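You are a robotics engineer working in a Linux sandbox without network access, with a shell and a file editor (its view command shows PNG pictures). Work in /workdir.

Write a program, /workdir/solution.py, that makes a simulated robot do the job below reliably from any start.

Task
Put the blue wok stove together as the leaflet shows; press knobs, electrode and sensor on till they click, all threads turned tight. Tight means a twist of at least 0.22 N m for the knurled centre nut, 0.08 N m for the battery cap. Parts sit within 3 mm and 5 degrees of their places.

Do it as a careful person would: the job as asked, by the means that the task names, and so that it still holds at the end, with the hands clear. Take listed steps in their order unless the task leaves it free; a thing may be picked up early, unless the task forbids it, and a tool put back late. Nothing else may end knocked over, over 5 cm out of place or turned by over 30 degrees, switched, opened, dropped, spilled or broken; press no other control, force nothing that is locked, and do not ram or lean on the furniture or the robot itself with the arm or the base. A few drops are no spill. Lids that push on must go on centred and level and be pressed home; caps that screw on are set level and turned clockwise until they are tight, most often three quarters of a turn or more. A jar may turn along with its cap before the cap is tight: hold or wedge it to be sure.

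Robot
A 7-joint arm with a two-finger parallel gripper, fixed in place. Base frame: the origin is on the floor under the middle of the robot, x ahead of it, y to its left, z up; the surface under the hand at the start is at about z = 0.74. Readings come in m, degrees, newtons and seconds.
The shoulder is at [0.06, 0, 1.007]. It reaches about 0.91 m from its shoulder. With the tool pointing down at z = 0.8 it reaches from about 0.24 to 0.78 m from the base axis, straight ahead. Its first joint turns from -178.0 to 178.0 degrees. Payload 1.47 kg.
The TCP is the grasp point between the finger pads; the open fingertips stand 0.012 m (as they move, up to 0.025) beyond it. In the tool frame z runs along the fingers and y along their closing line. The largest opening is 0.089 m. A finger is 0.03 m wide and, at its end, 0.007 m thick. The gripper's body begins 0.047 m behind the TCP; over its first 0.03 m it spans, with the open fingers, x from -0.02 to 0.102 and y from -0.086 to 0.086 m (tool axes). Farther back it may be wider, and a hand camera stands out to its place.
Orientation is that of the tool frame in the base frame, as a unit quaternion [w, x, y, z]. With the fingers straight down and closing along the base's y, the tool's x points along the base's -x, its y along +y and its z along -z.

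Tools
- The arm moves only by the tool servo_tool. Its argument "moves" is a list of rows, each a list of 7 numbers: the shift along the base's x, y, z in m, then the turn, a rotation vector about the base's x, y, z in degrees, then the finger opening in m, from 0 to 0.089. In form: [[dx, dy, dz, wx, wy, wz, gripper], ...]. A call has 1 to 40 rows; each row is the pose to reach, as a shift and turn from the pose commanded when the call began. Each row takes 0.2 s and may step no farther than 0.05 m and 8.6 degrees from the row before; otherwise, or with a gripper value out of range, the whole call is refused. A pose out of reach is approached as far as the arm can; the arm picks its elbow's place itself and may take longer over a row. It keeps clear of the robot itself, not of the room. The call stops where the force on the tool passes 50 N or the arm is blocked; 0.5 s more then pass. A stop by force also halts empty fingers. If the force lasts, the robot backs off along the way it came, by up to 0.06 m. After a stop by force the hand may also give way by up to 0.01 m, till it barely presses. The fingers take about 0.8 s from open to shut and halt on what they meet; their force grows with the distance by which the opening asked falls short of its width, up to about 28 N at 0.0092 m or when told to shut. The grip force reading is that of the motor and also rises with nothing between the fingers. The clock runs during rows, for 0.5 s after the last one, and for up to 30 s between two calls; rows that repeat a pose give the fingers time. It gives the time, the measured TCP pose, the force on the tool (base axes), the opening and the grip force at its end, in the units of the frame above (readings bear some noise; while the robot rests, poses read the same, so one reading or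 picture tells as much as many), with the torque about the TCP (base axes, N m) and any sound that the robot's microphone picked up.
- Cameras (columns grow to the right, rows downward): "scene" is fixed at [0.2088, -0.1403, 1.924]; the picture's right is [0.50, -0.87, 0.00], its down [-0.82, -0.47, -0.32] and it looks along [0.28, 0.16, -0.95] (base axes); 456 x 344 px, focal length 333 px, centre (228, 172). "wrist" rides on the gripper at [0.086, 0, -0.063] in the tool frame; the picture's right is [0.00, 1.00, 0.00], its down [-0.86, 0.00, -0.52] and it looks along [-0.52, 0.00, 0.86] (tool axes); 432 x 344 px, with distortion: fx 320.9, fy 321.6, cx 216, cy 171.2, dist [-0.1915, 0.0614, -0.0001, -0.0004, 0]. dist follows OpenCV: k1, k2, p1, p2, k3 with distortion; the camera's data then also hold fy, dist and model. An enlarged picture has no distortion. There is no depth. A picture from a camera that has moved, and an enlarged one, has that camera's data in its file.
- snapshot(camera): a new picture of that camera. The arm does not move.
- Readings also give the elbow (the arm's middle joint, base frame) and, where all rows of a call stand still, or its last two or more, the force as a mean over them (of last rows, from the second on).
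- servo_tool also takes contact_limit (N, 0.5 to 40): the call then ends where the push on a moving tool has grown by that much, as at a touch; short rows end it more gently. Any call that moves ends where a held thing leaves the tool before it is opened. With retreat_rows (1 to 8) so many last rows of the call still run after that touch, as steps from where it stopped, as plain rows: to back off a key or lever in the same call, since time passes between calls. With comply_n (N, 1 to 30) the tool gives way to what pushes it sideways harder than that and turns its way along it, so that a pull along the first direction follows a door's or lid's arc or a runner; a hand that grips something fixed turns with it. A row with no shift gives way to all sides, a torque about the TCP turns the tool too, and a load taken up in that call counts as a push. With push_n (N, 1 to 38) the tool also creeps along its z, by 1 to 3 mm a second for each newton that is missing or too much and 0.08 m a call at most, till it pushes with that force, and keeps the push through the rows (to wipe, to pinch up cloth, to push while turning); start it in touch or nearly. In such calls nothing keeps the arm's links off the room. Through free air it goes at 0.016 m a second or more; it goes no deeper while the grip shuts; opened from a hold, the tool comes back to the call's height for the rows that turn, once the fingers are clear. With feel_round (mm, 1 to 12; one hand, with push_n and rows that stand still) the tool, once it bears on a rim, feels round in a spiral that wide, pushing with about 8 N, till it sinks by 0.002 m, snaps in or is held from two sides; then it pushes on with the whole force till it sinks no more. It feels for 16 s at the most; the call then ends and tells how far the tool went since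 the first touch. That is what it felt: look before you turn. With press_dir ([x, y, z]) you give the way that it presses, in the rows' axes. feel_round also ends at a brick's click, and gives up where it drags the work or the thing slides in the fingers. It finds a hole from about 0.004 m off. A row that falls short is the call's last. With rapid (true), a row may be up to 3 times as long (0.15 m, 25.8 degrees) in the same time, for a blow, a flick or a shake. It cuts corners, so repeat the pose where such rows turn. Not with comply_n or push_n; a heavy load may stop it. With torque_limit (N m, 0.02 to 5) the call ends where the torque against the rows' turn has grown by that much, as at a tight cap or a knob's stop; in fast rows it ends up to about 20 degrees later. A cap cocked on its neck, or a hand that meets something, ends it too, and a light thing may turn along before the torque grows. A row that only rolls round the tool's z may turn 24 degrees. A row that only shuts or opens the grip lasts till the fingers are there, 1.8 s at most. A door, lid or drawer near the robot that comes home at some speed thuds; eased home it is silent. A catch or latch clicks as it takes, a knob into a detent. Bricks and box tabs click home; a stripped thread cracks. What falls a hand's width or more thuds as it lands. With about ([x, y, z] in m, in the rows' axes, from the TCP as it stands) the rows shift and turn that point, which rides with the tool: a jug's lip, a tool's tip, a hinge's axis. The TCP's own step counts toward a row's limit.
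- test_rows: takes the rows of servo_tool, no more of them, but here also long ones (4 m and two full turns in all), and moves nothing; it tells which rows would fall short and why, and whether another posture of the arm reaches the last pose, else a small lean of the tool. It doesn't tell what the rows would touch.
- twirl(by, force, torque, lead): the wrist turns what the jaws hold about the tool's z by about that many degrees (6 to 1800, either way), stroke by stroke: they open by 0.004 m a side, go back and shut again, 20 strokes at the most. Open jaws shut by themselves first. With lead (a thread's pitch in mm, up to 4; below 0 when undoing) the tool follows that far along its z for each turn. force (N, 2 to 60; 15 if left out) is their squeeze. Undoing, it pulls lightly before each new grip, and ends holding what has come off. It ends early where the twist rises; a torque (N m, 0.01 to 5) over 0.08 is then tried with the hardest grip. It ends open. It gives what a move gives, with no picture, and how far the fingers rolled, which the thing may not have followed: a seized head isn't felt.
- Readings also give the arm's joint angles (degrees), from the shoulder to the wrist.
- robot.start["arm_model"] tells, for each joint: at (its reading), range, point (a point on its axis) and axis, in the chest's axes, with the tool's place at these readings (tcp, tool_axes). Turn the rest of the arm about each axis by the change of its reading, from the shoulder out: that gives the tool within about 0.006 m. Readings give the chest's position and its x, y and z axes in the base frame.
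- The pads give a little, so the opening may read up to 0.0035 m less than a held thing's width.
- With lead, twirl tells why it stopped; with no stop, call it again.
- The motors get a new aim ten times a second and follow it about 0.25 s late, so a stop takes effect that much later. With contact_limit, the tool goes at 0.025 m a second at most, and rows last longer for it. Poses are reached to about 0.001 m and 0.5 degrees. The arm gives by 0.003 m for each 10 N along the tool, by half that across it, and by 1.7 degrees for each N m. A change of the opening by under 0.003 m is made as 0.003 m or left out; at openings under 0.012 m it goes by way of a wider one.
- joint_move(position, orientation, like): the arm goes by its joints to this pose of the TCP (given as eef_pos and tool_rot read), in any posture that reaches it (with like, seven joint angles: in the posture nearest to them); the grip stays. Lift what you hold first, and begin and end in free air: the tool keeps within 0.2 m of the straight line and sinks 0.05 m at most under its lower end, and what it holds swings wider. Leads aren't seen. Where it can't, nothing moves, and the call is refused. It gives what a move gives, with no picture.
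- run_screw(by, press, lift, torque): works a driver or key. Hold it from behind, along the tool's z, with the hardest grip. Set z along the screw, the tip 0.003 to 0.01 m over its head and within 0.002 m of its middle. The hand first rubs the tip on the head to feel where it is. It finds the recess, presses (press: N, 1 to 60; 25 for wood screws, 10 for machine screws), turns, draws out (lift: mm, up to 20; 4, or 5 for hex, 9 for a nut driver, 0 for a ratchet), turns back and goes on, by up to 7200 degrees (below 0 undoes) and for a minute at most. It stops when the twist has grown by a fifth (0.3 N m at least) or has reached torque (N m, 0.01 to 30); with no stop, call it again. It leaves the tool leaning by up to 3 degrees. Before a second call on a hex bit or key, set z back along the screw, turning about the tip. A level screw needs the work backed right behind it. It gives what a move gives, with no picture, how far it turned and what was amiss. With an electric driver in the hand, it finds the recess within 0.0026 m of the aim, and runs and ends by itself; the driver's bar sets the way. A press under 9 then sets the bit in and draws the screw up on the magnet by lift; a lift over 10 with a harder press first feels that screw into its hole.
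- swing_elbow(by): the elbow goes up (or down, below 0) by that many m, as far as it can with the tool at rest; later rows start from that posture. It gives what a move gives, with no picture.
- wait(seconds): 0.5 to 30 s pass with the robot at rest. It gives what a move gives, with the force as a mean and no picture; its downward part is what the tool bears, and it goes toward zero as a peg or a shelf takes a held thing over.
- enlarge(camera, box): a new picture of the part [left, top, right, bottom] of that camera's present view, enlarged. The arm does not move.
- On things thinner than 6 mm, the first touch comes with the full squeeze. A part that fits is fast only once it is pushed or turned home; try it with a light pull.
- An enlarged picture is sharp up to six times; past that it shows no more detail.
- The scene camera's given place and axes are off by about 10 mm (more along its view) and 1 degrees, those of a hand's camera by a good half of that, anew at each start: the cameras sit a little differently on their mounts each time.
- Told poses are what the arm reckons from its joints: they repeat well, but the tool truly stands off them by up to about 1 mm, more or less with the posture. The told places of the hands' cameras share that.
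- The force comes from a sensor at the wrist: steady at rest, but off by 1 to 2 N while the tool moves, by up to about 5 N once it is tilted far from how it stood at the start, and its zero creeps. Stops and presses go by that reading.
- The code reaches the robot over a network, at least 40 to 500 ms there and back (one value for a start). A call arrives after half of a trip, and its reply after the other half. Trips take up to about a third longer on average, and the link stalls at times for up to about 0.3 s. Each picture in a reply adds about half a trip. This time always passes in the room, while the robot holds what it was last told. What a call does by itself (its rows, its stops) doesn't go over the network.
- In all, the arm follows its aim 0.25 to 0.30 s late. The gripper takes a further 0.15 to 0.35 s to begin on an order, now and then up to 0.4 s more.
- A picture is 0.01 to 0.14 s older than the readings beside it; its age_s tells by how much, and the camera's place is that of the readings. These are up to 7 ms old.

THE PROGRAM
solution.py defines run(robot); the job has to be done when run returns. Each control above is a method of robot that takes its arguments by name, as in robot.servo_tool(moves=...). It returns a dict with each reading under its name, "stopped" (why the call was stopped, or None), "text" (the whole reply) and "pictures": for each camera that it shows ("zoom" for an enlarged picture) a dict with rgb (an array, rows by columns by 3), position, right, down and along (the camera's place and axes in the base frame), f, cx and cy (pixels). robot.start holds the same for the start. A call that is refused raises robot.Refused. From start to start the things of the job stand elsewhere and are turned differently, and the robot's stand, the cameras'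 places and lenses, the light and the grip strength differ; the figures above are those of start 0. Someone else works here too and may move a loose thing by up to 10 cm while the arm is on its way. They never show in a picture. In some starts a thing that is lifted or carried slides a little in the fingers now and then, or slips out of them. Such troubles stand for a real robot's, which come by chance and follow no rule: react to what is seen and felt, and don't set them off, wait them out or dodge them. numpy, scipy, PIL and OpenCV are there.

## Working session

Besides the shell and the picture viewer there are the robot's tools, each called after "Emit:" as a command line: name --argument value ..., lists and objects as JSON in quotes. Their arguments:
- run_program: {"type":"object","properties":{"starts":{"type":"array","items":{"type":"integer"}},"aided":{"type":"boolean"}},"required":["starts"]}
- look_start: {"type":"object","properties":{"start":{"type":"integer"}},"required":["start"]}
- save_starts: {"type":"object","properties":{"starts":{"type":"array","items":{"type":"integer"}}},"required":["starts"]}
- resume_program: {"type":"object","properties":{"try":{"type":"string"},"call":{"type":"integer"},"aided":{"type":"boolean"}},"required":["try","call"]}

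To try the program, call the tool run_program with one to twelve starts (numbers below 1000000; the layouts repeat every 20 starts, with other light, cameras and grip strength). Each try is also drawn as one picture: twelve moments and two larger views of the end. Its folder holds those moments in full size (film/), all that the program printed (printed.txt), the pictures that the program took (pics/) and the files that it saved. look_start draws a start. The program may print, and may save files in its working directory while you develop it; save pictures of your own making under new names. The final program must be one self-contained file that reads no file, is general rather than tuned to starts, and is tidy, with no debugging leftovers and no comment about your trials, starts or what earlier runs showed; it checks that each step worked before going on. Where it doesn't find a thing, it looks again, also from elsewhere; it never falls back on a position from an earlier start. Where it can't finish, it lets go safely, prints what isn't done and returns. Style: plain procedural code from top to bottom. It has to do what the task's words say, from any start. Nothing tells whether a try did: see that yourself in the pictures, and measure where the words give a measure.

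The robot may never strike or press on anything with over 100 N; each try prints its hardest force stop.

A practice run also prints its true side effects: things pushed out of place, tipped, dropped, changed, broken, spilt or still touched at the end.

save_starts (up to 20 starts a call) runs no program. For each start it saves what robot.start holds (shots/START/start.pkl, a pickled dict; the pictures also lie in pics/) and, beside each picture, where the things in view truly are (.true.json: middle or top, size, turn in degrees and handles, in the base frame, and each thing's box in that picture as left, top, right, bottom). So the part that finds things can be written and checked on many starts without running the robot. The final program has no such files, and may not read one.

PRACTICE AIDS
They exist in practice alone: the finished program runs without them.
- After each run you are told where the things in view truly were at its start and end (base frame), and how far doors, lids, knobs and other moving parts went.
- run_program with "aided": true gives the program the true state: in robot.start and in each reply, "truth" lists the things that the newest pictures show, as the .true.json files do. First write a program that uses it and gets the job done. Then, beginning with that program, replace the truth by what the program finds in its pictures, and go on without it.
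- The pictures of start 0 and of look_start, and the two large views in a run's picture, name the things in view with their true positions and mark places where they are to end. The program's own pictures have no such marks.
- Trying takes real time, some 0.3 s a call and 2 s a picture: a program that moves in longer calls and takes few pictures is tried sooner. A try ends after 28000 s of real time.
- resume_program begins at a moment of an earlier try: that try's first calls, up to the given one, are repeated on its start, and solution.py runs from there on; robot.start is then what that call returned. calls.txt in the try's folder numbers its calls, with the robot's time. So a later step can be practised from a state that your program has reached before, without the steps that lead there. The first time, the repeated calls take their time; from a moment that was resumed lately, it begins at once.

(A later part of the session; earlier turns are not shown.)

```bash
cd /workdir && sed -n 420,900p solution.py
```

```text
    """The values of an image at an array (rows, columns, 2) of places."""
    places = np.clip(pixels, -10, 2000).astype(np.float32)
    return np.concatenate([cv2.remap(image, places[i:i + 30000], None, cv2.INTER_LINEAR,
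                                     borderMode=cv2.BORDER_REPLICATE)
                           for i in range(0, len(places), 30000)])


def behind_fingers(shot, points):
    to_tool = inverse(shot.hand)
    eye, ends = apply(to_tool, shot.camera[:3, 3]), apply(to_tool, points)
    boxes = finger_boxes(shot.opening) + [[-1.5, -1, -1.5], [1.5, 1, 1.5]]
    rays = np.where(np.abs(ends - eye) < 1e-6, 1e-6, ends - eye)
    cuts = (boxes - eye) / rays[:, None, None]
    enter, leave = cuts.min(2).max(-1), cuts.max(2).min(-1)
    return ((enter < leave) & (enter < 1) & (leave > 0)).any(1)


def visible(shot, points, things):
    """Which of the points the picture shows, with the fingers and the things in the way."""
    shown = in_picture(shot, project(shot, points)) & ~behind_fingers(shot, points)
    for form, frame in things:
        to_thing = inverse(frame)
        starts = apply(to_thing, points)
        rays = apply(to_thing, shot.camera[:3, 3]) - starts
        ranges = length(rays)
        rays /= ranges[:, None]
        for body in form.solids:
            nearest = ((body.middle - starts) * rays).sum(1)
            miss = length(starts + rays * np.clip(nearest, 0, ranges)[:, None] - body.middle)
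            near = np.flatnonzero(shown & (miss < body.radius))
            if len(near):
                along = np.maximum(nearest[near] - body.radius, 1.2)[:, None] + np.arange(
                    0, 2 * body.radius, 1.5 if body.radius < 110 else 4)
                hit = inside(body, starts[near, None] + rays[near, None] * along[..., None])
                shown[near] = ~(hit & (along < ranges[near, None])).any(1)
    return shown


def outlines(form, eye):
    """Points and tangents where the turned walls of a thing curve away from an eye."""
    found = [np.zeros((0, 6))]
    for body in form.solids:
        radius, height, out, up = body.walls.T
        offset = eye - body.frame[:3, 3]
        cosine = (radius - up / out * (offset[2] - height)) / max(length(offset[:2]), 1e-6)
        for side in (-1, 1):
            angle = np.arctan2(offset[1], offset[0]) + side * np.arccos(np.clip(cosine, -1, 1))
            c, s = np.cos(angle), np.sin(angle)
            points = np.c_[radius * c, radius * s, height] + body.frame[:3, 3]
            found.append(np.c_[points, -up * c, -up * s, out][np.abs(cosine) < 0.9])
    return np.vstack(found)


def seen_edges(shot, form, frame, others):
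    """The edge points of a thing that a picture shows, and their normals in the picture."""
    edges = np.vstack([form.edges, outlines(form, apply(inverse(frame), shot.camera[:3, 3]))])
    points = apply(frame, edges[:, :3])
    tangents = project(shot, points + 0.1 * edges[:, 3:] @ frame[:3, :3].T) - project(shot, points)
    shown = visible(shot, points, [(form, frame), *others]) & (length(tangents) > 1e-3)
    tangents = tangents[shown] / length(tangents[shown])[:, None]
    return points[shown], tangents[:, ::-1] * [1, -1]


def seen_skin(shot, form, frame, others, most=150):
    """Some painted points of a thing that a picture shows, and their paints."""
    points, normals = apply(frame, form.skin[:, :3]), form.skin[:, 3:6] @ frame[:3, :3].T
    rays = shot.camera[:3, 3] - points
    facing = np.flatnonzero((form.skin[:, 6] != MIRROR) & in_picture(shot, project(shot, points))
                            & ((rays * normals).sum(1) > 0.25 * length(rays)))
    facing = facing[some(len(facing), most)]
    facing = facing[visible(shot, points[facing], [(form, frame), *others])]
    return points[facing], form.skin[facing, 6].astype(int)


def some(count, most):
    """At most so many indices, spread evenly but not regularly over a range."""
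    return np.sort(np.argsort(np.arange(count) * 0.6180339887 % 1)[:most])


def edge_peaks(shot, pixels, normals, reach):
    """Offsets and strengths of the picture's edges along the normals through some pixels."""
    offsets = np.arange(-reach - 1, reach + 1.01, 0.5)
    lines = pixels[:, None] + normals[:, None] * offsets[:, None]
    aside = (normals[:, ::-1] * [1.2, -1.2])[:, None]
    profile = sum(sample(shot.soft, lines + k * aside) for k in (-1, 0, 1)) / 3
    slope = length(profile[:, 2:] - profile[:, :-2])
    before, here, after = slope[:, :-2], slope[:, 1:-1], slope[:, 2:]
    bend = np.minimum(before - 2 * here + after, -1e-6)
    strength = here ** 2 / (here ** 2 + (3 + 3 * shot.noise) ** 2)
    return (offsets[2:-2] + np.clip(0.25 * (before - after) / bend, -0.5, 0.5),
            np.where((here >= before) & (here > after), strength ** 2, 0))


def pixel_rates(shot, points, normals, frame):
    """How fast points cross their edges in a picture as they move by each step of a frame."""
    seen = apply(inverse(shot.camera), points)
    push = np.c_[normals, -(normals * seen[:, :2]).sum(1) / seen[:, 2]] * shot.f / seen[:, 2:]
    push = push @ shot.camera[:3, :3].T @ frame[:3, :3]
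    return np.c_[push, np.radians(np.cross(apply(inverse(frame), points), push))]


def fit(form, frame, shots, freedom, others=(), pivot=None, reaches=(5, 3, 2), camera_freedom=0):
    """Move a thing until its edges lie on those of the pictures.

    `freedom` tells how far it may be expected to shift along and turn about the axes of `pivot`.
    With `camera_freedom` the camera is moved on its mount as well.
    """
    pivot = frame if pivot is None else pivot
    scale = np.r_[freedom, np.zeros(6) + camera_freedom]
    total = np.zeros(12)
    for reach in reaches:
        rates, offsets, strengths = [], [], []
        for shot in shots:
            points, normals = seen_edges(shot, form, frame, others)
            if len(points):
                where, strength = edge_peaks(shot, project(shot, points), normals, reach)
                rates.append(np.c_[pixel_rates(shot, points, normals, pivot),
                                   -pixel_rates(shot, points, normals, shot.camera)] * scale)
                offsets.append(where)
                strengths.append(strength)
        if not rates:
            break
        rates, offsets, strengths = np.vstack(rates), np.vstack(offsets), np.vstack(strengths)
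        change = np.zeros(12)
        for blur in np.repeat(np.geomspace(reach * 0.6, max(0.7, reach * 0.3), 4), 3):
            weights = strengths * np.exp(-0.5 * ((offsets - (rates @ change)[:, None]) / blur) ** 2)
            targets = (weights * offsets).sum(1) / (weights.sum(1) + 1e-9)
            trust = weights.sum(1) / (weights.sum(1) + 0.25) / 4
            change = np.linalg.solve((rates.T * trust) @ rates + np.eye(12),
                                     rates.T @ (trust * targets) - total)
        total += change
        moved = pivot @ step((change * scale)[:6])
        frame, pivot = moved @ inverse(pivot) @ frame, moved
        for shot in shots if np.any(camera_freedom) else ():
            shot.camera = shot.camera @ step((change * scale)[6:])
    return frame


def agreement(form, frame, shots, others=(), shifts=np.zeros((1, 3))):
    """How well the pictures show a thing's edges and paint, from 0 to 1, for each shift of it."""
    edge_sum, paint_sum = np.zeros((2, len(shifts)))
    edge_count = paint_count = 0
    for shot in shots:
        points, normals = seen_edges(shot, form, frame, others)
        if len(points):
            chosen = some(len(points), 160)
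            pixels = project(shot, points[chosen] + shifts[:, None])
            nx, ny = normals[chosen].T
            along = (sample(shot.grain, pixels) * np.c_[nx * nx - ny * ny, 2 * nx * ny]).sum(-1)
            edge_sum += (along * in_picture(shot, pixels)).mean(1) * len(points)
            edge_count += len(points)
        points, paints = seen_skin(shot, form, frame, others)
        if len(points):
            u, v = np.moveaxis(np.clip(np.round(project(shot, points + shifts[:, None])),
                                       0, shot.size - 1).astype(int), -1, 0)
            paint_sum += shot.paints[paints, v, u].sum(1) / 255
            paint_count += len(points)
    edges = np.maximum(edge_sum / (edge_count + 4), 0)
    return edges * (0.25 + 0.75 * (paint_sum + 1) / (paint_count + 2))


def best_pose(form, frames, shots, others, shifts):
    """Of some poses, each tried with all the shifts, the one that agrees best."""
    scores = np.array([agreement(form, frame, shots, others, shifts) for frame in frames])
    which, shift = np.unravel_index(scores.argmax(), scores.shape)
    return pose(shifts[shift]) @ frames[which]


def showing(shots, form, frame):
    """Those of the pictures that have some of a thing in them."""
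    points = apply(frame, form.hull[some(len(form.hull), 40)])
    return [shot for shot in shots if in_picture(shot, project(shot, points)).any()]


def settle(form, frame, shots, others, half, spacing, yaws=(0,)):
    """The best pose of a resting thing within `half` of a guess, and its agreement."""
    shots = showing(shots, form, frame)
    place = apply(frame, form.middle)
    turned_frames = [pose(place, yaw) @ pose(-place) @ frame for yaw in yaws]
    shifts = grid(spread(half, spacing), spread(half, spacing), [0])
    frame = best_pose(form, turned_frames, shots, others, shifts)
    frame = fit(form, frame, shots, (4, 4, 0, 0, 0, 3 * (len(yaws) > 1)), others,
                pose(apply(frame, form.middle)))
    return frame, float(agreement(form, frame, shots, others)[0])


# ---------------------------------------------------------------------------------------------
# Searching the table
# ---------------------------------------------------------------------------------------------

MAP_CORNER = np.array([-600.0, -1000.0])
MAP_SPAN = np.array([1700.0, 2000.0])


def clear_of_fingers(shot):
    mask = np.ones(shot.size[::-1], np.uint8)
    for box in finger_boxes(shot.opening):
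        pixels = project(shot, apply(shot.hand, grid(*box.T)))
        cv2.fillConvexPoly(mask, cv2.convexHull(np.clip(pixels, -9999, 9999).astype(np.int32)), 0)
    return mask


def paint_map(shots, paint, height, cell):
    """A map of where some picture shows a paint, if that paint lies at the given height."""
    size = tuple(int(n) for n in MAP_SPAN / cell)
    found = np.zeros(size[::-1], np.uint8)
    for shot in shots:
        corners = shot.camera[:2, 3] + grid((0, 50), (0, 50))
        pixels = project(shot, np.c_[corners, np.full(4, height)])
        cells = (corners - MAP_CORNER) / cell
        warp = cv2.getPerspectiveTransform(np.float32(pixels), np.float32(cells))
        seen = cv2.warpPerspective(shot.paints[paint] * clear_of_fingers(shot), warp, size)
        found = np.maximum(found, seen)
    return found.astype(np.float32) / 255


def stamp(cells, size):
    """A kernel that sums a map over some offsets from its middle."""
    kernel = np.zeros((2 * size + 1, 2 * size + 1), np.float32)
    u, v = np.round(cells[:, :2]).astype(int).T + size
    np.add.at(kernel, (v, u), 1)
    return kernel


def best_matches(terms, cell, yaws, count, centre, within):
    """Level poses near a centre at which the sum of some maps' means over some points peaks."""
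    size = int(max(length(points[:, :2]).max() for _, points in terms) / cell) + 2
    best, best_yaws = np.full((2, *terms[0][0].shape), -np.inf, np.float32)
    for yaw in yaws:
        to_cells = turn([0, 0, -yaw])[:2, :2] / cell
        score = sum(cv2.filter2D(found, -1, stamp(points[:, :2] @ to_cells, size)) / len(points)
                    for found, points in terms)
        best_yaws[score > best] = yaw
        best = np.maximum(best, score)
    best = cv2.GaussianBlur(best, (0, 0), 1)
    places = np.dstack(np.indices(best.shape)[::-1]) * cell + MAP_CORNER
    best[length(places - centre[:2]) > within] = 0
    poses = []
    while len(poses) < count and best.max() > 0.3:
        v, u = np.unravel_index(best.argmax(), best.shape)
        poses.append(pose((*places[v, u], 0), float(best_yaws[v, u])))
        cv2.circle(best, (int(u), int(v)), min(size - 3, 16), 0, -1)
    return poses


def likely_poses(form, rest, yaws, shots, count, centre, within):
    """Poses near a centre at which the paints suggest a thing that rests like `rest`."""
    cell = 2.0 if len(yaws) == 1 or form.radius < 65 else 4.0
    rest = pose((*-apply(rest, form.middle)[:2], 0)) @ rest
    tops = form.skin[(form.skin[:, 3:6] @ rest[2, :3] > 0.5) & (form.skin[:, 6] != MIRROR)]
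    points = apply(rest, tops[:, :3])
    layers = np.c_[tops[:, 6], np.round(points[:, 2] / 12)]
    terms, own_paint = [], 0
    for layer in np.unique(layers, axis=0):
        among = (layers == layer).all(1)
        found = paint_map(shots, int(layer[0]), points[among, 2].mean(), cell) * among.mean()
        terms.append((found, points[among]))
        own_paint = own_paint + found

    hull = apply(rest, form.hull)
    size = int((length(hull[:, :2]).max() + 14) / cell)
    gaps = cv2.distanceTransform(np.uint8(stamp(hull / cell, size) == 0), cv2.DIST_L2, 5) * cell
    border = (np.argwhere((gaps > 7) & (gaps < 12))[:, ::-1] - size) * cell
    terms.append((0.4 * (paint_map(shots, WOOD, TABLE, cell) - own_paint), border))
    return [place @ rest for place in best_matches(terms, cell, yaws, count, centre, within)]


def likely_leaflet_poses(shots, yaws, centre, within):
    """The leaflet's foot is a stretch where the wood ends at something pale."""
    wood = paint_map(shots, WOOD, TABLE, 4)
    pale = np.maximum(paint_map(shots, BRIGHT, TABLE, 4), paint_map(shots, GREY, TABLE, 4))
    terms = [(0.5 * wood, grid((-4, -8, -12, -16), spread(208, 4))),
             (0.5 * (pale - wood), grid((4, 8, 12, 16), spread(208, 4))),
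             (0.3 * (wood - pale), grid((4, 8, 12), (-232, -224, 224, 232)))]
    return [raised(place, TABLE) for place in best_matches(terms, 4, yaws, 4, centre, within)]


# ---------------------------------------------------------------------------------------------
# Moving the arm and taking pictures
# ---------------------------------------------------------------------------------------------

SHOULDER = np.array([60.0, 0.0, 1007.0])
DOWN = np.diag([-1.0, 1.0, -1.0])
WIDE_OPEN = 88.0

# What the program knows: the robot's last readings, its camera, and where the things are.
state = SimpleNamespace()


def note(reply):
    """Keep the readings of a reply."""
    w, x, y, z = reply["tool_rot"]
    state.told_place = np.array(reply["eef_pos"]) * 1000
    state.hand = pose(state.told_place - state.offset,
                      axes=Rotation.from_quat([x, y, z, w]).as_matrix())
    state.opening = reply["width"] * 1000
    state.clicked |= "snap" in reply["text"] or "click" in reply["text"]
    state.slipped |= "left the tool" in reply["text"]
    return reply


def bearing(place):
    """The direction in which the shoulder sees a place."""
    return heading(place[:2] - SHOULDER[:2])


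def hand_yaw(hand):
    return heading(hand[:3, 1]) - 90


def hand_axes(yaw, lean):
    """The fingers point down, then lean backwards about their closing line, and turn by yaw."""
    return turn([0, 0, yaw]) @ turn([0, lean, 0]) @ DOWN


def wrist_roll(hand):
    """The hand's yaw from the arm's plane; the last joint cannot take it through zero."""
    return (hand_yaw(hand) - bearing(apply(hand, [0, 0, -247]))) % 360


def spare_reach(hand):
    """How much farther the arm could stretch with the hand held like this."""
    along = hand[:3, 2]
    flange = apply(hand, [0, 0, -247]) - SHOULDER
    out = towards(heading(flange))
    out = out - along * (out @ along)
    return 648.8 - float(length(flange - 76 * out / length(out)))


def reachable(hand):
    nearest = length(apply(hand, [[0, 0, 0], [0, 0, -247], [100, 0, -90]])[:, :2]).min()
    return spare_reach(hand) > 6 and 10 < wrist_roll(hand) < 350 and nearest > 215


def within_reach(hand):
    """A pose drawn in towards the robot as far as the arm's length demands."""
    return pose(-towards(bearing(hand[:3, 3])) * 1.2 * max(0, 4 - spare_reach(hand))) @ hand


def follow(path, **options):
    """Lead the tool through some poses, a row or more to each, until something stops it."""
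    while True:
        path = [hand for a, b in zip([state.hand] + path, path) for hand in line(a, b, 49, 8.4)]
        rows = []
        while len(rows) < min(len(path), 40):
            aim = path[len(rows)]
            change = turn_between(state.hand, aim)
            if length(change) > 165:
                break
            rows.append([*((aim - state.hand)[:3, 3] / 1000), *change, state.asked / 1000])
        reply = note(state.robot.servo_tool(moves=np.array(rows).tolist(), **options))
        reached, path = path[len(rows) - 1], path[len(rows):]
        if reply["stopped"] or not path or not arrived(reached, 4):
            return reply


def arrived(target, within):
    return (length((state.hand - target)[:3, 3]) < within
            and length(turn_between(state.hand, target)) < within / 3)


def line(start, end, stride, swivel=7.0):
    """Poses at most a stride and a swivel apart on the straight way from one pose to another."""
    shift, change = (end - start)[:3, 3], turn_between(start, end)
    count = int(max(1, np.ceil(length(shift) / stride), np.ceil(length(change) / swivel)))
    return [pose(start[:3, 3] + shift * t, axes=turn(change * t) @ start[:3, :3])
            for t in np.arange(1, count + 1) / count]


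def move(target, stride=30.0, **options):
    return follow(line(state.hand, target, stride), **options)


def move_exactly(target):
    """Go straight to a pose, and make up for what the arm then still lacks."""
    for _ in range(3):
        reply = follow(line(state.hand, target, 20) + [target])
        if reply["stopped"] or arrived(target, 0.45):
            break
    return arrived(target, 2)


def set_opening(opening):
    state.asked = float(np.clip(opening, 0, WIDE_OPEN))
    return follow([state.hand])


def holding():
    return state.asked == 0 and state.opening > 2 and not state.slipped


def grip_unchanged():
    """Whether the fingers stand as when they shut; a part that tips in them pries them apart."""
    return holding() and abs(state.opening - state.shut_on) < 2.5


def swing(target):
    """Go by the joints to a pose high in the air, with the elbow over the arm's plane."""
    x, y, z, w = Rotation.from_matrix(target[:3, :3]).as_quat()
    like = [bearing(apply(target, [0, 0, -247])), 10, 0, 90, 0, 70, 180 - wrist_roll(target)]
    try:
        note(state.robot.joint_move(position=((target[:3, 3] + state.offset) / 1000).tolist(),
                                    orientation=[float(w), float(x), float(y), float(z)],
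                                    like=[float(angle) for angle in like]))
    except state.robot.Refused:
        return False
    return arrived(target, 6)


def arc(start, end):
    """Poses on a way round the robot that keeps within reach and within the wrist's range."""
    polar = []
    for hand in (start, end):
        place, yaw = hand[:3, 3], hand_yaw(hand)
        roll = wrist_roll(hand) + wrap(yaw - bearing(place) - wrist_roll(hand))
        lean = turn_between(pose(axes=DOWN), pose(yaw=-yaw) @ hand)
        radius = length(place[:2] - SHOULDER[:2])
        polar.append(np.array([bearing(place), radius, place[2], roll, *lean]))
    fine = []
    for t in np.linspace(0, 1, 240):
        angle, radius, height, roll, *lean = polar[0] + (polar[1] - polar[0]) * t
        place = SHOULDER * [1, 1, 0] + radius * towards(angle) + [0, 0, height]
        fine.append(within_reach(pose(place, angle + roll, turn(lean) @ DOWN)))
    effort = np.cumsum([0] + [max(length((b - a)[:3, 3]) / 42, length(turn_between(a, b)) / 7.2)
                              for a, b in zip(fine, fine[1:])])
    if effort[-1] <= 2:
        return line(fine[0], fine[-1], 40)
    marks = np.r_[0.4, np.arange(1.1, effort[-1] - 1, 0.95), effort[-1] - 0.9, effort[-1] - 0.3]
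    return [fine[np.searchsorted(effort, mark)] for mark in marks] + line(fine[-2], fine[-1], 40)


def clearance(hand, opening, cloud):
    """The least distance, up to 25, between the hand and the table or a cloud of points."""
    boxes = np.vstack([finger_boxes(opening), BODY_BOXES])
    local = (cloud - hand[:3, 3]) @ hand[:3, :3]
    x, y, z = local.T
    by_fingers, by_body = (np.abs(x) < 41) & (z < 50), (np.abs(x) < 135) & (z < -22)
    local = local[(np.abs(y) < 115) & (by_fingers | by_body)]
    outside = np.maximum(boxes[:, 0] - local[:, None], local[:, None] - boxes[:, 1])
    gaps = np.sqrt(np.einsum("ijk,ijk->ij", *[np.maximum(outside, 0)] * 2))
    lowest = (boxes * hand[2, :3]).min(1).sum(1).min() + hand[2, 3]
    return float(min(gaps.min(initial=25), 8 * (lowest - TABLE)))


def cloud_without(name=None):
    """Points on all the known things but one."""
    return np.vstack([np.zeros((0, 3))] + [apply(thing.frame, thing.form.hull)
                                           for key, thing in state.things.items() if key != name])


def travel(target, carried=None):
    """Go up, across and down to a pose, high enough for the hand and what it carries."""
    cloud = cloud_without(carried)
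    load = np.zeros((1, 3))
    if carried:
        load = apply(state.in_hand, state.things[carried].form.hull)
        load = load[some(len(load), 150)]
    for height in max(state.hand[2, 3], target[2, 3]) + np.arange(0, 300, 15):
        start, end = (raised(hand, height - hand[2, 3]) for hand in (state.hand, target))
        way = arc(start, end)
        if all(passes(hand, load, cloud) for hand in way[1:-1]):
            break
    up = line(state.hand, start, 20 if carried else 35) if height > state.hand[2, 3] + 1 else []
    down = line(end, target, 30) if height > target[2, 3] + 1 else []
    up, way, down = ([within_reach(hand) for hand in leg] for leg in (up, way, down))
    for leg in (up, way, down + [target]) if carried else [up + way + down + [target]]:
        if leg and (follow(leg)["stopped"] or (carried and not grip_unchanged())):
            return False
    return arrived(target, 4)


def rise_clear():
    """Take the hand up, well over everything on the table."""
    height = TABLE + 330 - state.hand[2, 3]
    if height > 0:
        follow([within_reach(hand) for hand in line(state.hand, raised(state.hand, height), 30)])


def passes(hand, load, cloud):
    """Whether the hand and its load keep well over everything near them."""
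    points = apply(hand, load)
```

```bash
cd /workdir && sed -n 900,1420p solution.py
```

```text
    points = apply(hand, load)
    low, high = points.min(0) - 45, points.max(0) + 45
    under = ((cloud[:, :2] > low[:2]) & (cloud[:, :2] < high[:2])).all(1)
    return (cloud[under, 2].max(initial=TABLE) < points[:, 2].min() - 30
            and clearance(hand, max(state.opening, state.asked), cloud) > 20)


def take_picture(box):
    """An enlarged picture from the wrist; its camera's place also tells the hand's pose finely."""
    picture = state.robot.enlarge(camera="wrist", box=[float(edge) for edge in box])
    picture = picture["pictures"]["zoom"]
    state.hand = told_camera(picture) @ inverse(CAMERA_MOUNT)
    state.offset = state.told_place - state.hand[:3, 3]
    picture["opening"] = state.opening
    return picture


def ready(picture):
    return new_shot(picture, state.calibration, state.wood)


def quarter_pictures():
    width, height = state.picture_size
    return [take_picture([x * width, y * height, (x + 0.53) * width, (y + 0.53) * height])
            for x in (0.001, 0.469) for y in (0.001, 0.469)]


def look(points=None, margin=0.0):
    """A picture of the whole view, or enlarged to hold some points with a margin round them."""
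    half = state.picture_size / 2 - 1
    centre = state.picture_size / 2
    if points is not None:
        seen = apply(inverse(state.hand @ CAMERA_MOUNT @ state.calibration), points)
        depth = np.maximum(seen[:, 2:], 30)
        rays = seen[:, :2] / depth
        pixels = centre + state.focal * rays / (1 + 0.17 * (rays ** 2).sum(1, keepdims=True))
        pad = margin * state.focal / depth.min() + 4
        low, high = np.maximum(pixels.min(0) - pad, 0), np.minimum(pixels.max(0) + pad, 2 * centre)
        half = half * np.clip(((high - low) / 2 / half).max(), 0.17, 1)
        centre = np.clip((low + high) / 2, half + 0.5, 2 * centre - half - 0.5)
    return ready(take_picture([*(centre - half), *(centre + half)]))


def viewpoint(place, distance, yaw, lean):
    """The hand's pose from which its camera looks at a place from a distance."""
    camera = pose(axes=hand_axes(yaw, lean)) @ CAMERA_MOUNT
    return pose(place - camera[:3, 2] * distance - camera[:3, 3], axes=hand_axes(yaw, lean))


# ---------------------------------------------------------------------------------------------
# Finding the things, and how the camera sits on the hand
# ---------------------------------------------------------------------------------------------

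FOUND = 0.35
ALL_ROUND = np.arange(0, 360, 8)
ON_TABLE = pose((0, 0, TABLE))
LOOSE_KINDS = ["shield", "pan", "burner", "large ring", "small ring", "knob", "nut", "collar",
               "battery", "burner cap", "battery cap"]
COPIES = {"knob": 3, "support": 4}


def names_of(kind):
    return [f"{kind} {n + 1}" for n in range(COPIES[kind])] if kind in COPIES else [kind]


def kind_of(name):
    return name.rstrip(" 0123456789")


def has_toppled(frame):
    return tilt(frame) > 45


def remember(name, frame):
    kind = f"lying {name}" if name in SLENDER and has_toppled(frame) else kind_of(name)
    state.things[name] = SimpleNamespace(form=SHAPES[kind], frame=frame)


def neighbours(name, frame):
    """The other known things that may hide some of a thing at a pose."""
    radius = SHAPES[kind_of(name)].radius
    return [(thing.form, thing.frame) for key, thing in state.things.items()
            if key not in (name, "leaflet")
            and length((thing.frame - frame)[:2, 3]) < thing.form.radius + radius + 110]


def from_above(place, distance=580):
    """Four pictures of the table round a place, or none if the arm cannot get there."""
    angle = bearing(place)
    if not swing(viewpoint([*place[:2], TABLE], distance, angle + 180, 31.2)):
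        return []
    return quarter_pictures()


def table_bearing():
    """The direction of the blue things in the scene camera's picture."""
    picture = state.robot.snapshot(camera="scene")["pictures"]["scene"]
    shot = new_shot(picture, np.eye(4), wood_tint([picture]))
    places = grid(spread(900, 8), spread(900, 8), [TABLE])
    places = places[np.abs(length(places[:, :2] - SHOULDER[:2]) - 525) < 275]
    places = places[in_picture(shot, project(shot, places))]
    blue = places[sample(shot.paints[BLUE], project(shot, places)[:, None])[:, 0] > 128]
    return float(np.median([bearing(place) for place in blue])) if len(blue) else 0.0


def survey(middle, turns=(-54, -18, 18, 54), radius=520):
    """Sets of pictures from a row of places over the table."""
    views = [from_above(SHOULDER + radius * towards(middle + angle)) for angle in turns]
    return [view for view in views if view]


def stove_in(shots, guess):
    """The stove's pose as one view shows it, free to lean and rise, and its agreement."""
    form = SHAPES["stove"]
    frame, _ = settle(form, guess, shots, (), 24, 3, spread(21, 3))
    frame = fit(form, frame, shots, (10, 10, 15, 1, 1, 2), reaches=(12, 8, 4))
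    return frame, float(agreement(form, frame, shots)[0])


def find_stove(views):
    """The stove's rough pose in a survey, or None."""
    form = SHAPES["stove"]
    shots = [shot for view in views for shot in view]
    for guess in likely_poses(form, ON_TABLE, ALL_ROUND, shots, 3, SHOULDER, 850):
        view = min(views, key=lambda view: length((view[0].camera - guess)[:2, 3]))
        frame, score = stove_in(view, guess)
        if score > 0.45:
            return pose((*frame[:2, 3], TABLE), heading(frame[:3, 0]))
    return None


def calibrate(views, guess):
    """Find how the camera sits on the hand from views of the stove; gives the stove's pose."""
    form = SHAPES["stove"]
    corners = grid((-150, 100), (-100, 100), [55])
    seen = []
    for view in views:
        if visible_share(view, form, guess) > 0.7:
            frame, score = stove_in(view, guess)
            if score > 0.45:
                seen.append((view, apply(inverse(view[0].camera) @ frame, corners)))
    if len(seen) < 3:
        return None

    def misfits(change):
        stove = apply(guess @ step([*change[:2], 0, 0, 0, change[2]]), corners)
        gaps = [apply(view[0].told @ step(change[3:]), points) - stove for view, points in seen]
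        return np.r_[np.ravel(gaps), change[3:] / [4, 4, 8, 0.7, 0.7, 0.7]]

    change = least_squares(misfits, np.zeros(9), loss="soft_l1").x
    shots = [shot for view, _ in seen for shot in view]
    for shot in shots:
        shot.camera = shot.told @ step(change[3:])
    frame = fit(form, guess @ step([*change[:2], 0, 0, 0, change[2]]), shots, (5, 5, 0, 0, 0, 2),
                reaches=(6, 4, 3, 2), camera_freedom=(5, 5, 9, 1, 1, 1))
    state.calibration = inverse(shots[0].told) @ shots[0].camera
    for view in views:
        for shot in view:
            shot.camera = shot.told @ state.calibration
    return frame if agreement(form, frame, shots)[0] > 0.5 else None


def visible_share(shots, form, frame):
    points = apply(frame, form.hull[some(len(form.hull), 200)])
    return np.any([visible(shot, points, ()) for shot in shots], 0).mean()


def views_round(stove):
    """Sets of close pictures of the stove from four sides."""
    middle = apply(stove, [-35, 0, 50])
    views = []
    for roll in (45, 135, 225, 315):
        if swing(viewpoint(middle, 310, bearing(middle) + roll, 0)):
            views.append([ready(picture) for picture in quarter_pictures()])
    return views


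def unoccupied(name, frame):
    """Whether no other known thing stands where a thing is thought to be."""
    form = SHAPES[kind_of(name)]
    cloud = cloud_without(name)
    cloud = apply(inverse(frame), cloud[cloud[:, 2] < TABLE + 60])
    within = np.abs(cloud - form.middle) < 0.325 * np.ptp(form.hull, axis=0)
    return not within[:, np.abs(frame[2, :3]) < 0.7].all(1).any()


def standing_poses(name, shots):
    """The poses, best first, at which pictures show a thing standing on the table."""
    kind = kind_of(name)
    form = SHAPES[kind]
    yaws = {"rack": ALL_ROUND, "holder": ALL_ROUND[ALL_ROUND < 180]}.get(kind, [0])
    count, half, spacing = (8, 8, 2) if form.radius < 50 else (5, 12 if len(yaws) > 1 else 24, 3)
    guesses = likely_poses(form, ON_TABLE, yaws, shots, count, SHOULDER, 950)
    if state.last_seen is not None:
        guesses = likely_poses(form, ON_TABLE, yaws, shots, 4, state.last_seen, 140) + guesses
    found = []
    for guess in guesses:
        if unoccupied(name, guess):
            frame, score = settle(form, guess, shots, neighbours(name, guess), half, spacing,
                                  (0,) if len(yaws) == 1 else (-6, -3, 0, 3, 6))
            if score > FOUND and unoccupied(name, frame):
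                found.append((score, frame))
                if score > 0.65:
                    break
    return [frame for _, frame in sorted(found, key=lambda item: -item[0])]


def on_its_side(name):
    """The pose of a round part that lies on the table with its top towards x."""
    return pose((0, 0, TABLE + SHAPES[name].radius), axes=turn([0, 90, 0]))


def find_toppled(name, shots):
    """See whether pictures show a slender part on its side better than standing."""
    form, best = SHAPES[f"lying {name}"], FOUND
    if name in state.things:
        thing = state.things[name]
        best = agreement(thing.form, thing.frame, shots, neighbours(name, thing.frame))[0]
    for guess in likely_poses(form, on_its_side(name), ALL_ROUND, shots, 4, SHOULDER, 850):
        if unoccupied(name, guess):
            shot = look(apply(guess, form.hull), 10)
            others = neighbours(name, guess)
            frame, score = settle(form, guess, [shot], others, 10, 1, range(0, 360, 5))
            if score > best and unoccupied(name, frame):
                best = score
                remember(name, frame)


def find_supports(shots, names):
    """Find which way round the rack stands, and the supports that are in it."""
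    rack, form = state.things["rack"], SHAPES["support"]
    known = [thing.frame for thing in state.things.values() if thing.form is form]
    ways = []
    for frame in (rack.frame, rack.frame @ pose((-44, 0, 0), 180)):
        found = []
        for place in RACK_PLACES:
            others = [(rack.form, frame)]
            others += [(form, frame @ other) for other in RACK_PLACES if other is not place]
            if all(length((frame @ place - other)[:2, 3]) > 15 for other in known):
                found.append(settle(form, frame @ place, shots, others, 4, 1.3, (-1.5, 1.5)))
        ways.append((frame, sorted(found, key=lambda item: -item[1])[:len(names)]))
    rack.frame, found = max(ways, key=lambda way: sum(score for _, score in way[1]))
    found.sort(key=lambda item: length(item[0][:2, 3] - SHOULDER[:2]))
    for name, (frame, score) in zip(names, found):
        if score > 0.25:
            remember(name, frame)


def find_probes(shots, names):
    """Find the holes of the holder in which the electrode and the sensor stand."""
    holder = state.things["holder"]
    others = [(holder.form, holder.frame)]
    for name in names:
        found = [settle(SHAPES[name], holder.frame @ place, shots, others, 3, 1)
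                 for place in HOLDER_PLACES]
        frame, score = max(found, key=lambda item: item[1])
        if score > 0.3:
            remember(name, frame)


def find_leaflet(shots):
    stove = state.things["stove"].frame[:3, 3]
    form, behind = SHAPES["leaflet"], stove + 270 * towards(bearing(stove))
    for guess in likely_leaflet_poses(shots, bearing(stove) + spread(48, 3), behind, 260):
        frame = fit(form, guess, shots, (20, 20, 0, 0, 0, 5), reaches=(20, 12, 6, 3))
        if agreement(form, frame, shots)[0] > 0.5:
            remember("leaflet", frame)
            return


def missing(kind=None):
    """The things, or those of one kind, whose places are not known."""
    return [name for name in ["leaflet", "rack", "holder", *PLACES]
            if name not in state.things and kind in (None, kind_of(name))]


def find_stand(name, kinds, find_contents, shots):
    """Find the rack or the holder, which is known by its contents, and find those."""
    wanted = sum((missing(kind) for kind in kinds), [])
    if name in state.things and wanted:
        find_contents(shots, wanted)
    elif name not in state.things:
        for frame in standing_poses(name, shots):
            remember(name, frame)
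            find_contents(shots, wanted)
            if not wanted or any(content in state.things for content in wanted):
                break
            del state.things[name]


def find_things(shots):
    """Search pictures for the things whose places are not known."""
    if missing("leaflet"):
        find_leaflet(shots)
    find_stand("rack", ["support"], find_supports, shots)
    find_stand("holder", SOCKETS, find_probes, shots)
    for kind in LOOSE_KINDS:
        for name in missing(kind):
            for frame in standing_poses(name, shots)[:1]:
                remember(name, frame)


SURVEYS = (((-54, -18, 18, 54), 520), ((-72, -36, 0, 36, 72), 450), ((-45, -10, 25, 60), 570))


def look_over_table():
    """Find the stove, calibrate the camera on it, then find the rest; tells if there is a stove."""
    move(raised(state.hand, max(0, TABLE + 380 - state.hand[2, 3])))
    state.middle = table_bearing()
    views = []
    for turns, radius in SURVEYS:
        pictures = survey(state.middle, turns, radius)
        if not views:
            state.wood = wood_tint(sum(pictures, []))
        views += [[ready(picture) for picture in view] for view in pictures]
        if "stove" not in state.things:
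            stove = find_stove(views)
            if stove is not None:
                stove = calibrate(views + views_round(stove), stove)
            if stove is None:
                continue
            remember("stove", stove)
        find_things(sum(views, []))
        if not missing():
            break
    state.first_places = np.float32([thing.frame[:2, 3] for thing in state.things.values()])
    return "stove" in state.things


def forget_what_has_moved(shots):
    """Forget the loose things that pictures should show where they were, but do not."""
    for name, thing in list(state.things.items()):
        loose = name not in ("stove", "leaflet", *state.fitted)
        if loose and visible_share(shots, thing.form, thing.frame) > 0.8:
            _, score = settle(thing.form, thing.frame, shots, neighbours(name, thing.frame), 3, 1)
            if score < 0.25:
                del state.things[name]


def shots_over(place):
    """Pictures from high over a place, or from as near to that as the arm gets."""
    radius = np.clip(length(place[:2] - SHOULDER[:2]), 380, 600)
    pictures = from_above(SHOULDER + radius * towards(bearing(place)), 520)
    return [ready(picture) for picture in pictures]


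def locate(name):
    """See to it that a part's place is known: look where it was last, then everywhere."""
    if name in state.things:
        return True
    state.asked = WIDE_OPEN
    rise_clear()
    places = [] if state.last_seen is None else [state.last_seen]
    places += [SHOULDER + radius * towards(state.middle + angle)
               for turns, radius in SURVEYS[:2] for angle in turns]
    for place in places:
        shots = shots_over(place)
        if shots:
            forget_what_has_moved(shots)
            find_things(shots)
            if name in SLENDER:
                find_toppled(name, shots)
        if name in state.things:
            return True
    return False


def find_stove_again():
    """Find the stove where it may have been moved to; the parts that are on it have gone along."""
    stove = state.things["stove"]
    state.asked = WIDE_OPEN
    rise_clear()
    shots = shots_over(stove.frame[:3, 3])
    if not shots:
        return False
    guesses = likely_poses(stove.form, ON_TABLE, ALL_ROUND, shots, 3, stove.frame[:3, 3], 220)
    found = []
    for guess in [stove.frame, *guesses]:
        parts = [(state.things[name].form, guess @ PLACES[name]) for name in state.fitted]
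        found.append(settle(stove.form, guess, shots, parts, 15, 1.5, spread(6, 1.5)))
    frame, score = max(found, key=lambda item: item[1])
    if score > FOUND:
        change = frame @ inverse(stove.frame)
        for thing in [stove] + [state.things[name] for name in state.fitted]:
            thing.frame = change @ thing.frame
        state.stove_in_doubt = False
    return not state.stove_in_doubt

# ---------------------------------------------------------------------------------------------
# The parts, and how to hold them
# ---------------------------------------------------------------------------------------------

def part(seat, entry, band, width, wall=0.0, play=6.0, touch=8.0, give=0.0):
    """How a kind of part is handled.

    seat, entry: the height of its foot when it is home, and when it first meets the stove.
    band, width: between which heights over its foot it is gripped, and how wide it is there.
    wall: how far from its axis that is, for a part that is held by its wall.
    play: how much wider the fingers open.
    touch: the force in N that ends its way down.  give: how far it then is still to be driven.
    """
    return SimpleNamespace(seat=seat, entry=entry, band=band, width=width, wall=wall, play=play,
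                           touch=touch, give=give)


PARTS = {
    "pan": part(46, 104, (5, 18), 5.6, wall=63, touch=4),
    "collar": part(49, 104, (3, 18), 30),
    "burner": part(67, 104, (17, 28), 35.5),
    "nut": part(95, 104, (3, 14), 33.6, play=9, give=8),
    "large ring": part(79, 116, (6, 26), 16.8, wall=52.6, touch=5),
    "small ring": part(83, 116, (8, 20), 56, play=4),
    "burner cap": part(109, 116, (2.5, 13), 42),
    "electrode": part(52.3, 64, (22, 42), 13, give=1.5),
    "sensor": part(52.3, 64, (22, 42), 13, give=1.5),
    "shield": part(40, 108, (34, 60), 5.5, wall=94.85, touch=4),
    "support": part(40, 66, (72, 100), 6, touch=5),
    "battery": part(40, 72, (35, 50), 14.4),
    "battery cap": part(64, 90, (14, 31), 29.6, play=9, give=4),
    "knob": part(47, 60, (4, 19), 33.4, touch=16),
}
TIGHT = {"nut": 0.32, "battery cap": 0.13}
PITCH = 2.0
SUPPORT_POISE = -7.0
STROKE = 110
ATTEMPTS = 10
LEANS = (0, 7, -7, 14, -14, 20, -20, 26, -26, 32, -32, 38, 44, 50)
SHIFTS = (0, 6, -6, 10, -10)


def spec_of(name):
    return PARTS[kind_of(name)]


def is_flat(name):
    return kind_of(name) == "support"


def leaflet_order():
    """The parts in the leaflet's order, each with its place on the stove."""
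    order = [(name, pose()) for name in ("pan", "collar", "burner", "nut", "large ring",
                                         "small ring", "burner cap")]
    order += [(name, pose((*place, 0))) for name, place in SOCKETS.items()]
    order += [("shield", pose()), *zip(names_of("support"), SLOTS)]
    order += [(name, pose((*TUBE, 0))) for name in ("battery", "battery cap")]
    order += [(name, pose((*place, 0))) for name, place in zip(names_of("knob"), VALVES)]
    return {name: raised(place, spec_of(name).seat) for name, place in order}


PLACES = leaflet_order()


def seat_of(name):
    return state.things["stove"].frame @ PLACES[name]


def grip_on(spec, lean, side, shift, cant):
    """The hand's pose in the frame of a part that it holds; no finger goes under the band."""
    middle, angle = np.mean(spec.band), np.radians(lean)
    depth = (middle - spec.band[0] - 16 * abs(np.sin(angle))) / np.cos(angle)
    height = middle + (spec.width / 2 + 7) * abs(np.sin(np.radians(cant)))
    return (pose((shift, side * spec.wall, height), axes=hand_axes(0, lean) @ turn([cant, 0, 0]))
            @ pose((0, 0, depth - fingertips(spec.width))))


def pick_opening(spec):
    return spec.width + 14


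def rise_over(name):
    """How far the hand must rise from its grip on a part to be clear of it."""
    return state.things[name].form.height - spec_of(name).band[0] + 25


def cloud_near(frame, without):
    cloud = cloud_without(without)
    return cloud[length(cloud[:, :2] - frame[:2, 3]) < 270]


def awkwardness(hand, opening, rise, cloud):
    """A cost for coming down to a pose from a height over it; infinite if that cannot be done."""
    if not (reachable(hand) and reachable(raised(hand, rise))):
        return np.inf
    gap = min(clearance(raised(hand, height), opening, cloud) for height in (0, 30))
    if gap < 0.7:
        return np.inf
    roll = abs(wrist_roll(hand) - 180)
    stretch = max(0, 15 - spare_reach(raised(hand, rise + 30)))
    return 20 / min(gap, 16) + roll / 120 + max(0, roll - 140) / 5 + stretch / 5


def grips_for(spec, cants):
    """The ways to hold a part, with a cost for leaning and for a small hold, cheapest first."""
    grips = []
    sides, shifts = ((1, -1), [0]) if spec.wall else ([0], SHIFTS)
    for lean, side, shift, cant in grid(LEANS, sides, shifts, cants):
        grip = grip_on(spec, lean, side, shift, cant)
        x, _, z = apply(inverse(grip), grid([0], [0], np.arange(*spec.band, 0.5))).T
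        purchase = 0.5 * np.sum((np.abs(x) < 14.5) & (z < fingertips(spec.width)))
        if purchase >= 4:
            grips.append((abs(lean) / 4 + abs(shift) / 4 + abs(cant) + 20 / purchase, grip))
    return sorted(grips, key=lambda item: item[0])


def plan(name, seat, square=False, cants=(0,)):
    """The best hand poses for taking a part and for putting it at a seat, or None."""
    thing, spec = state.things[name], spec_of(name)
    near_thing, near_seat = cloud_near(thing.frame, name), cloud_near(seat, name)
    spins = [pose(yaw=yaw) for yaw in range(0, 360, 5)]
    if is_flat(name):
        spins = [pose((SUPPORT_POISE, 0, 0), yaw) for yaw in (0, 180)]
    best, best_cost = None, np.inf
    for cost, grip in grips_for(spec, cants)[:1 if square else None]:
        if cost + 5 > best_cost:
            break
        picks, puts = ([frame @ spin @ grip for spin in spins] for frame in (thing.frame, seat))
        pick_costs = np.array([awkwardness(hand, pick_opening(spec), rise_over(name), near_thing)
                               for hand in picks])
        if np.isinf(pick_costs).all():
            continue
        rise = spec.entry - spec.seat + 25
```

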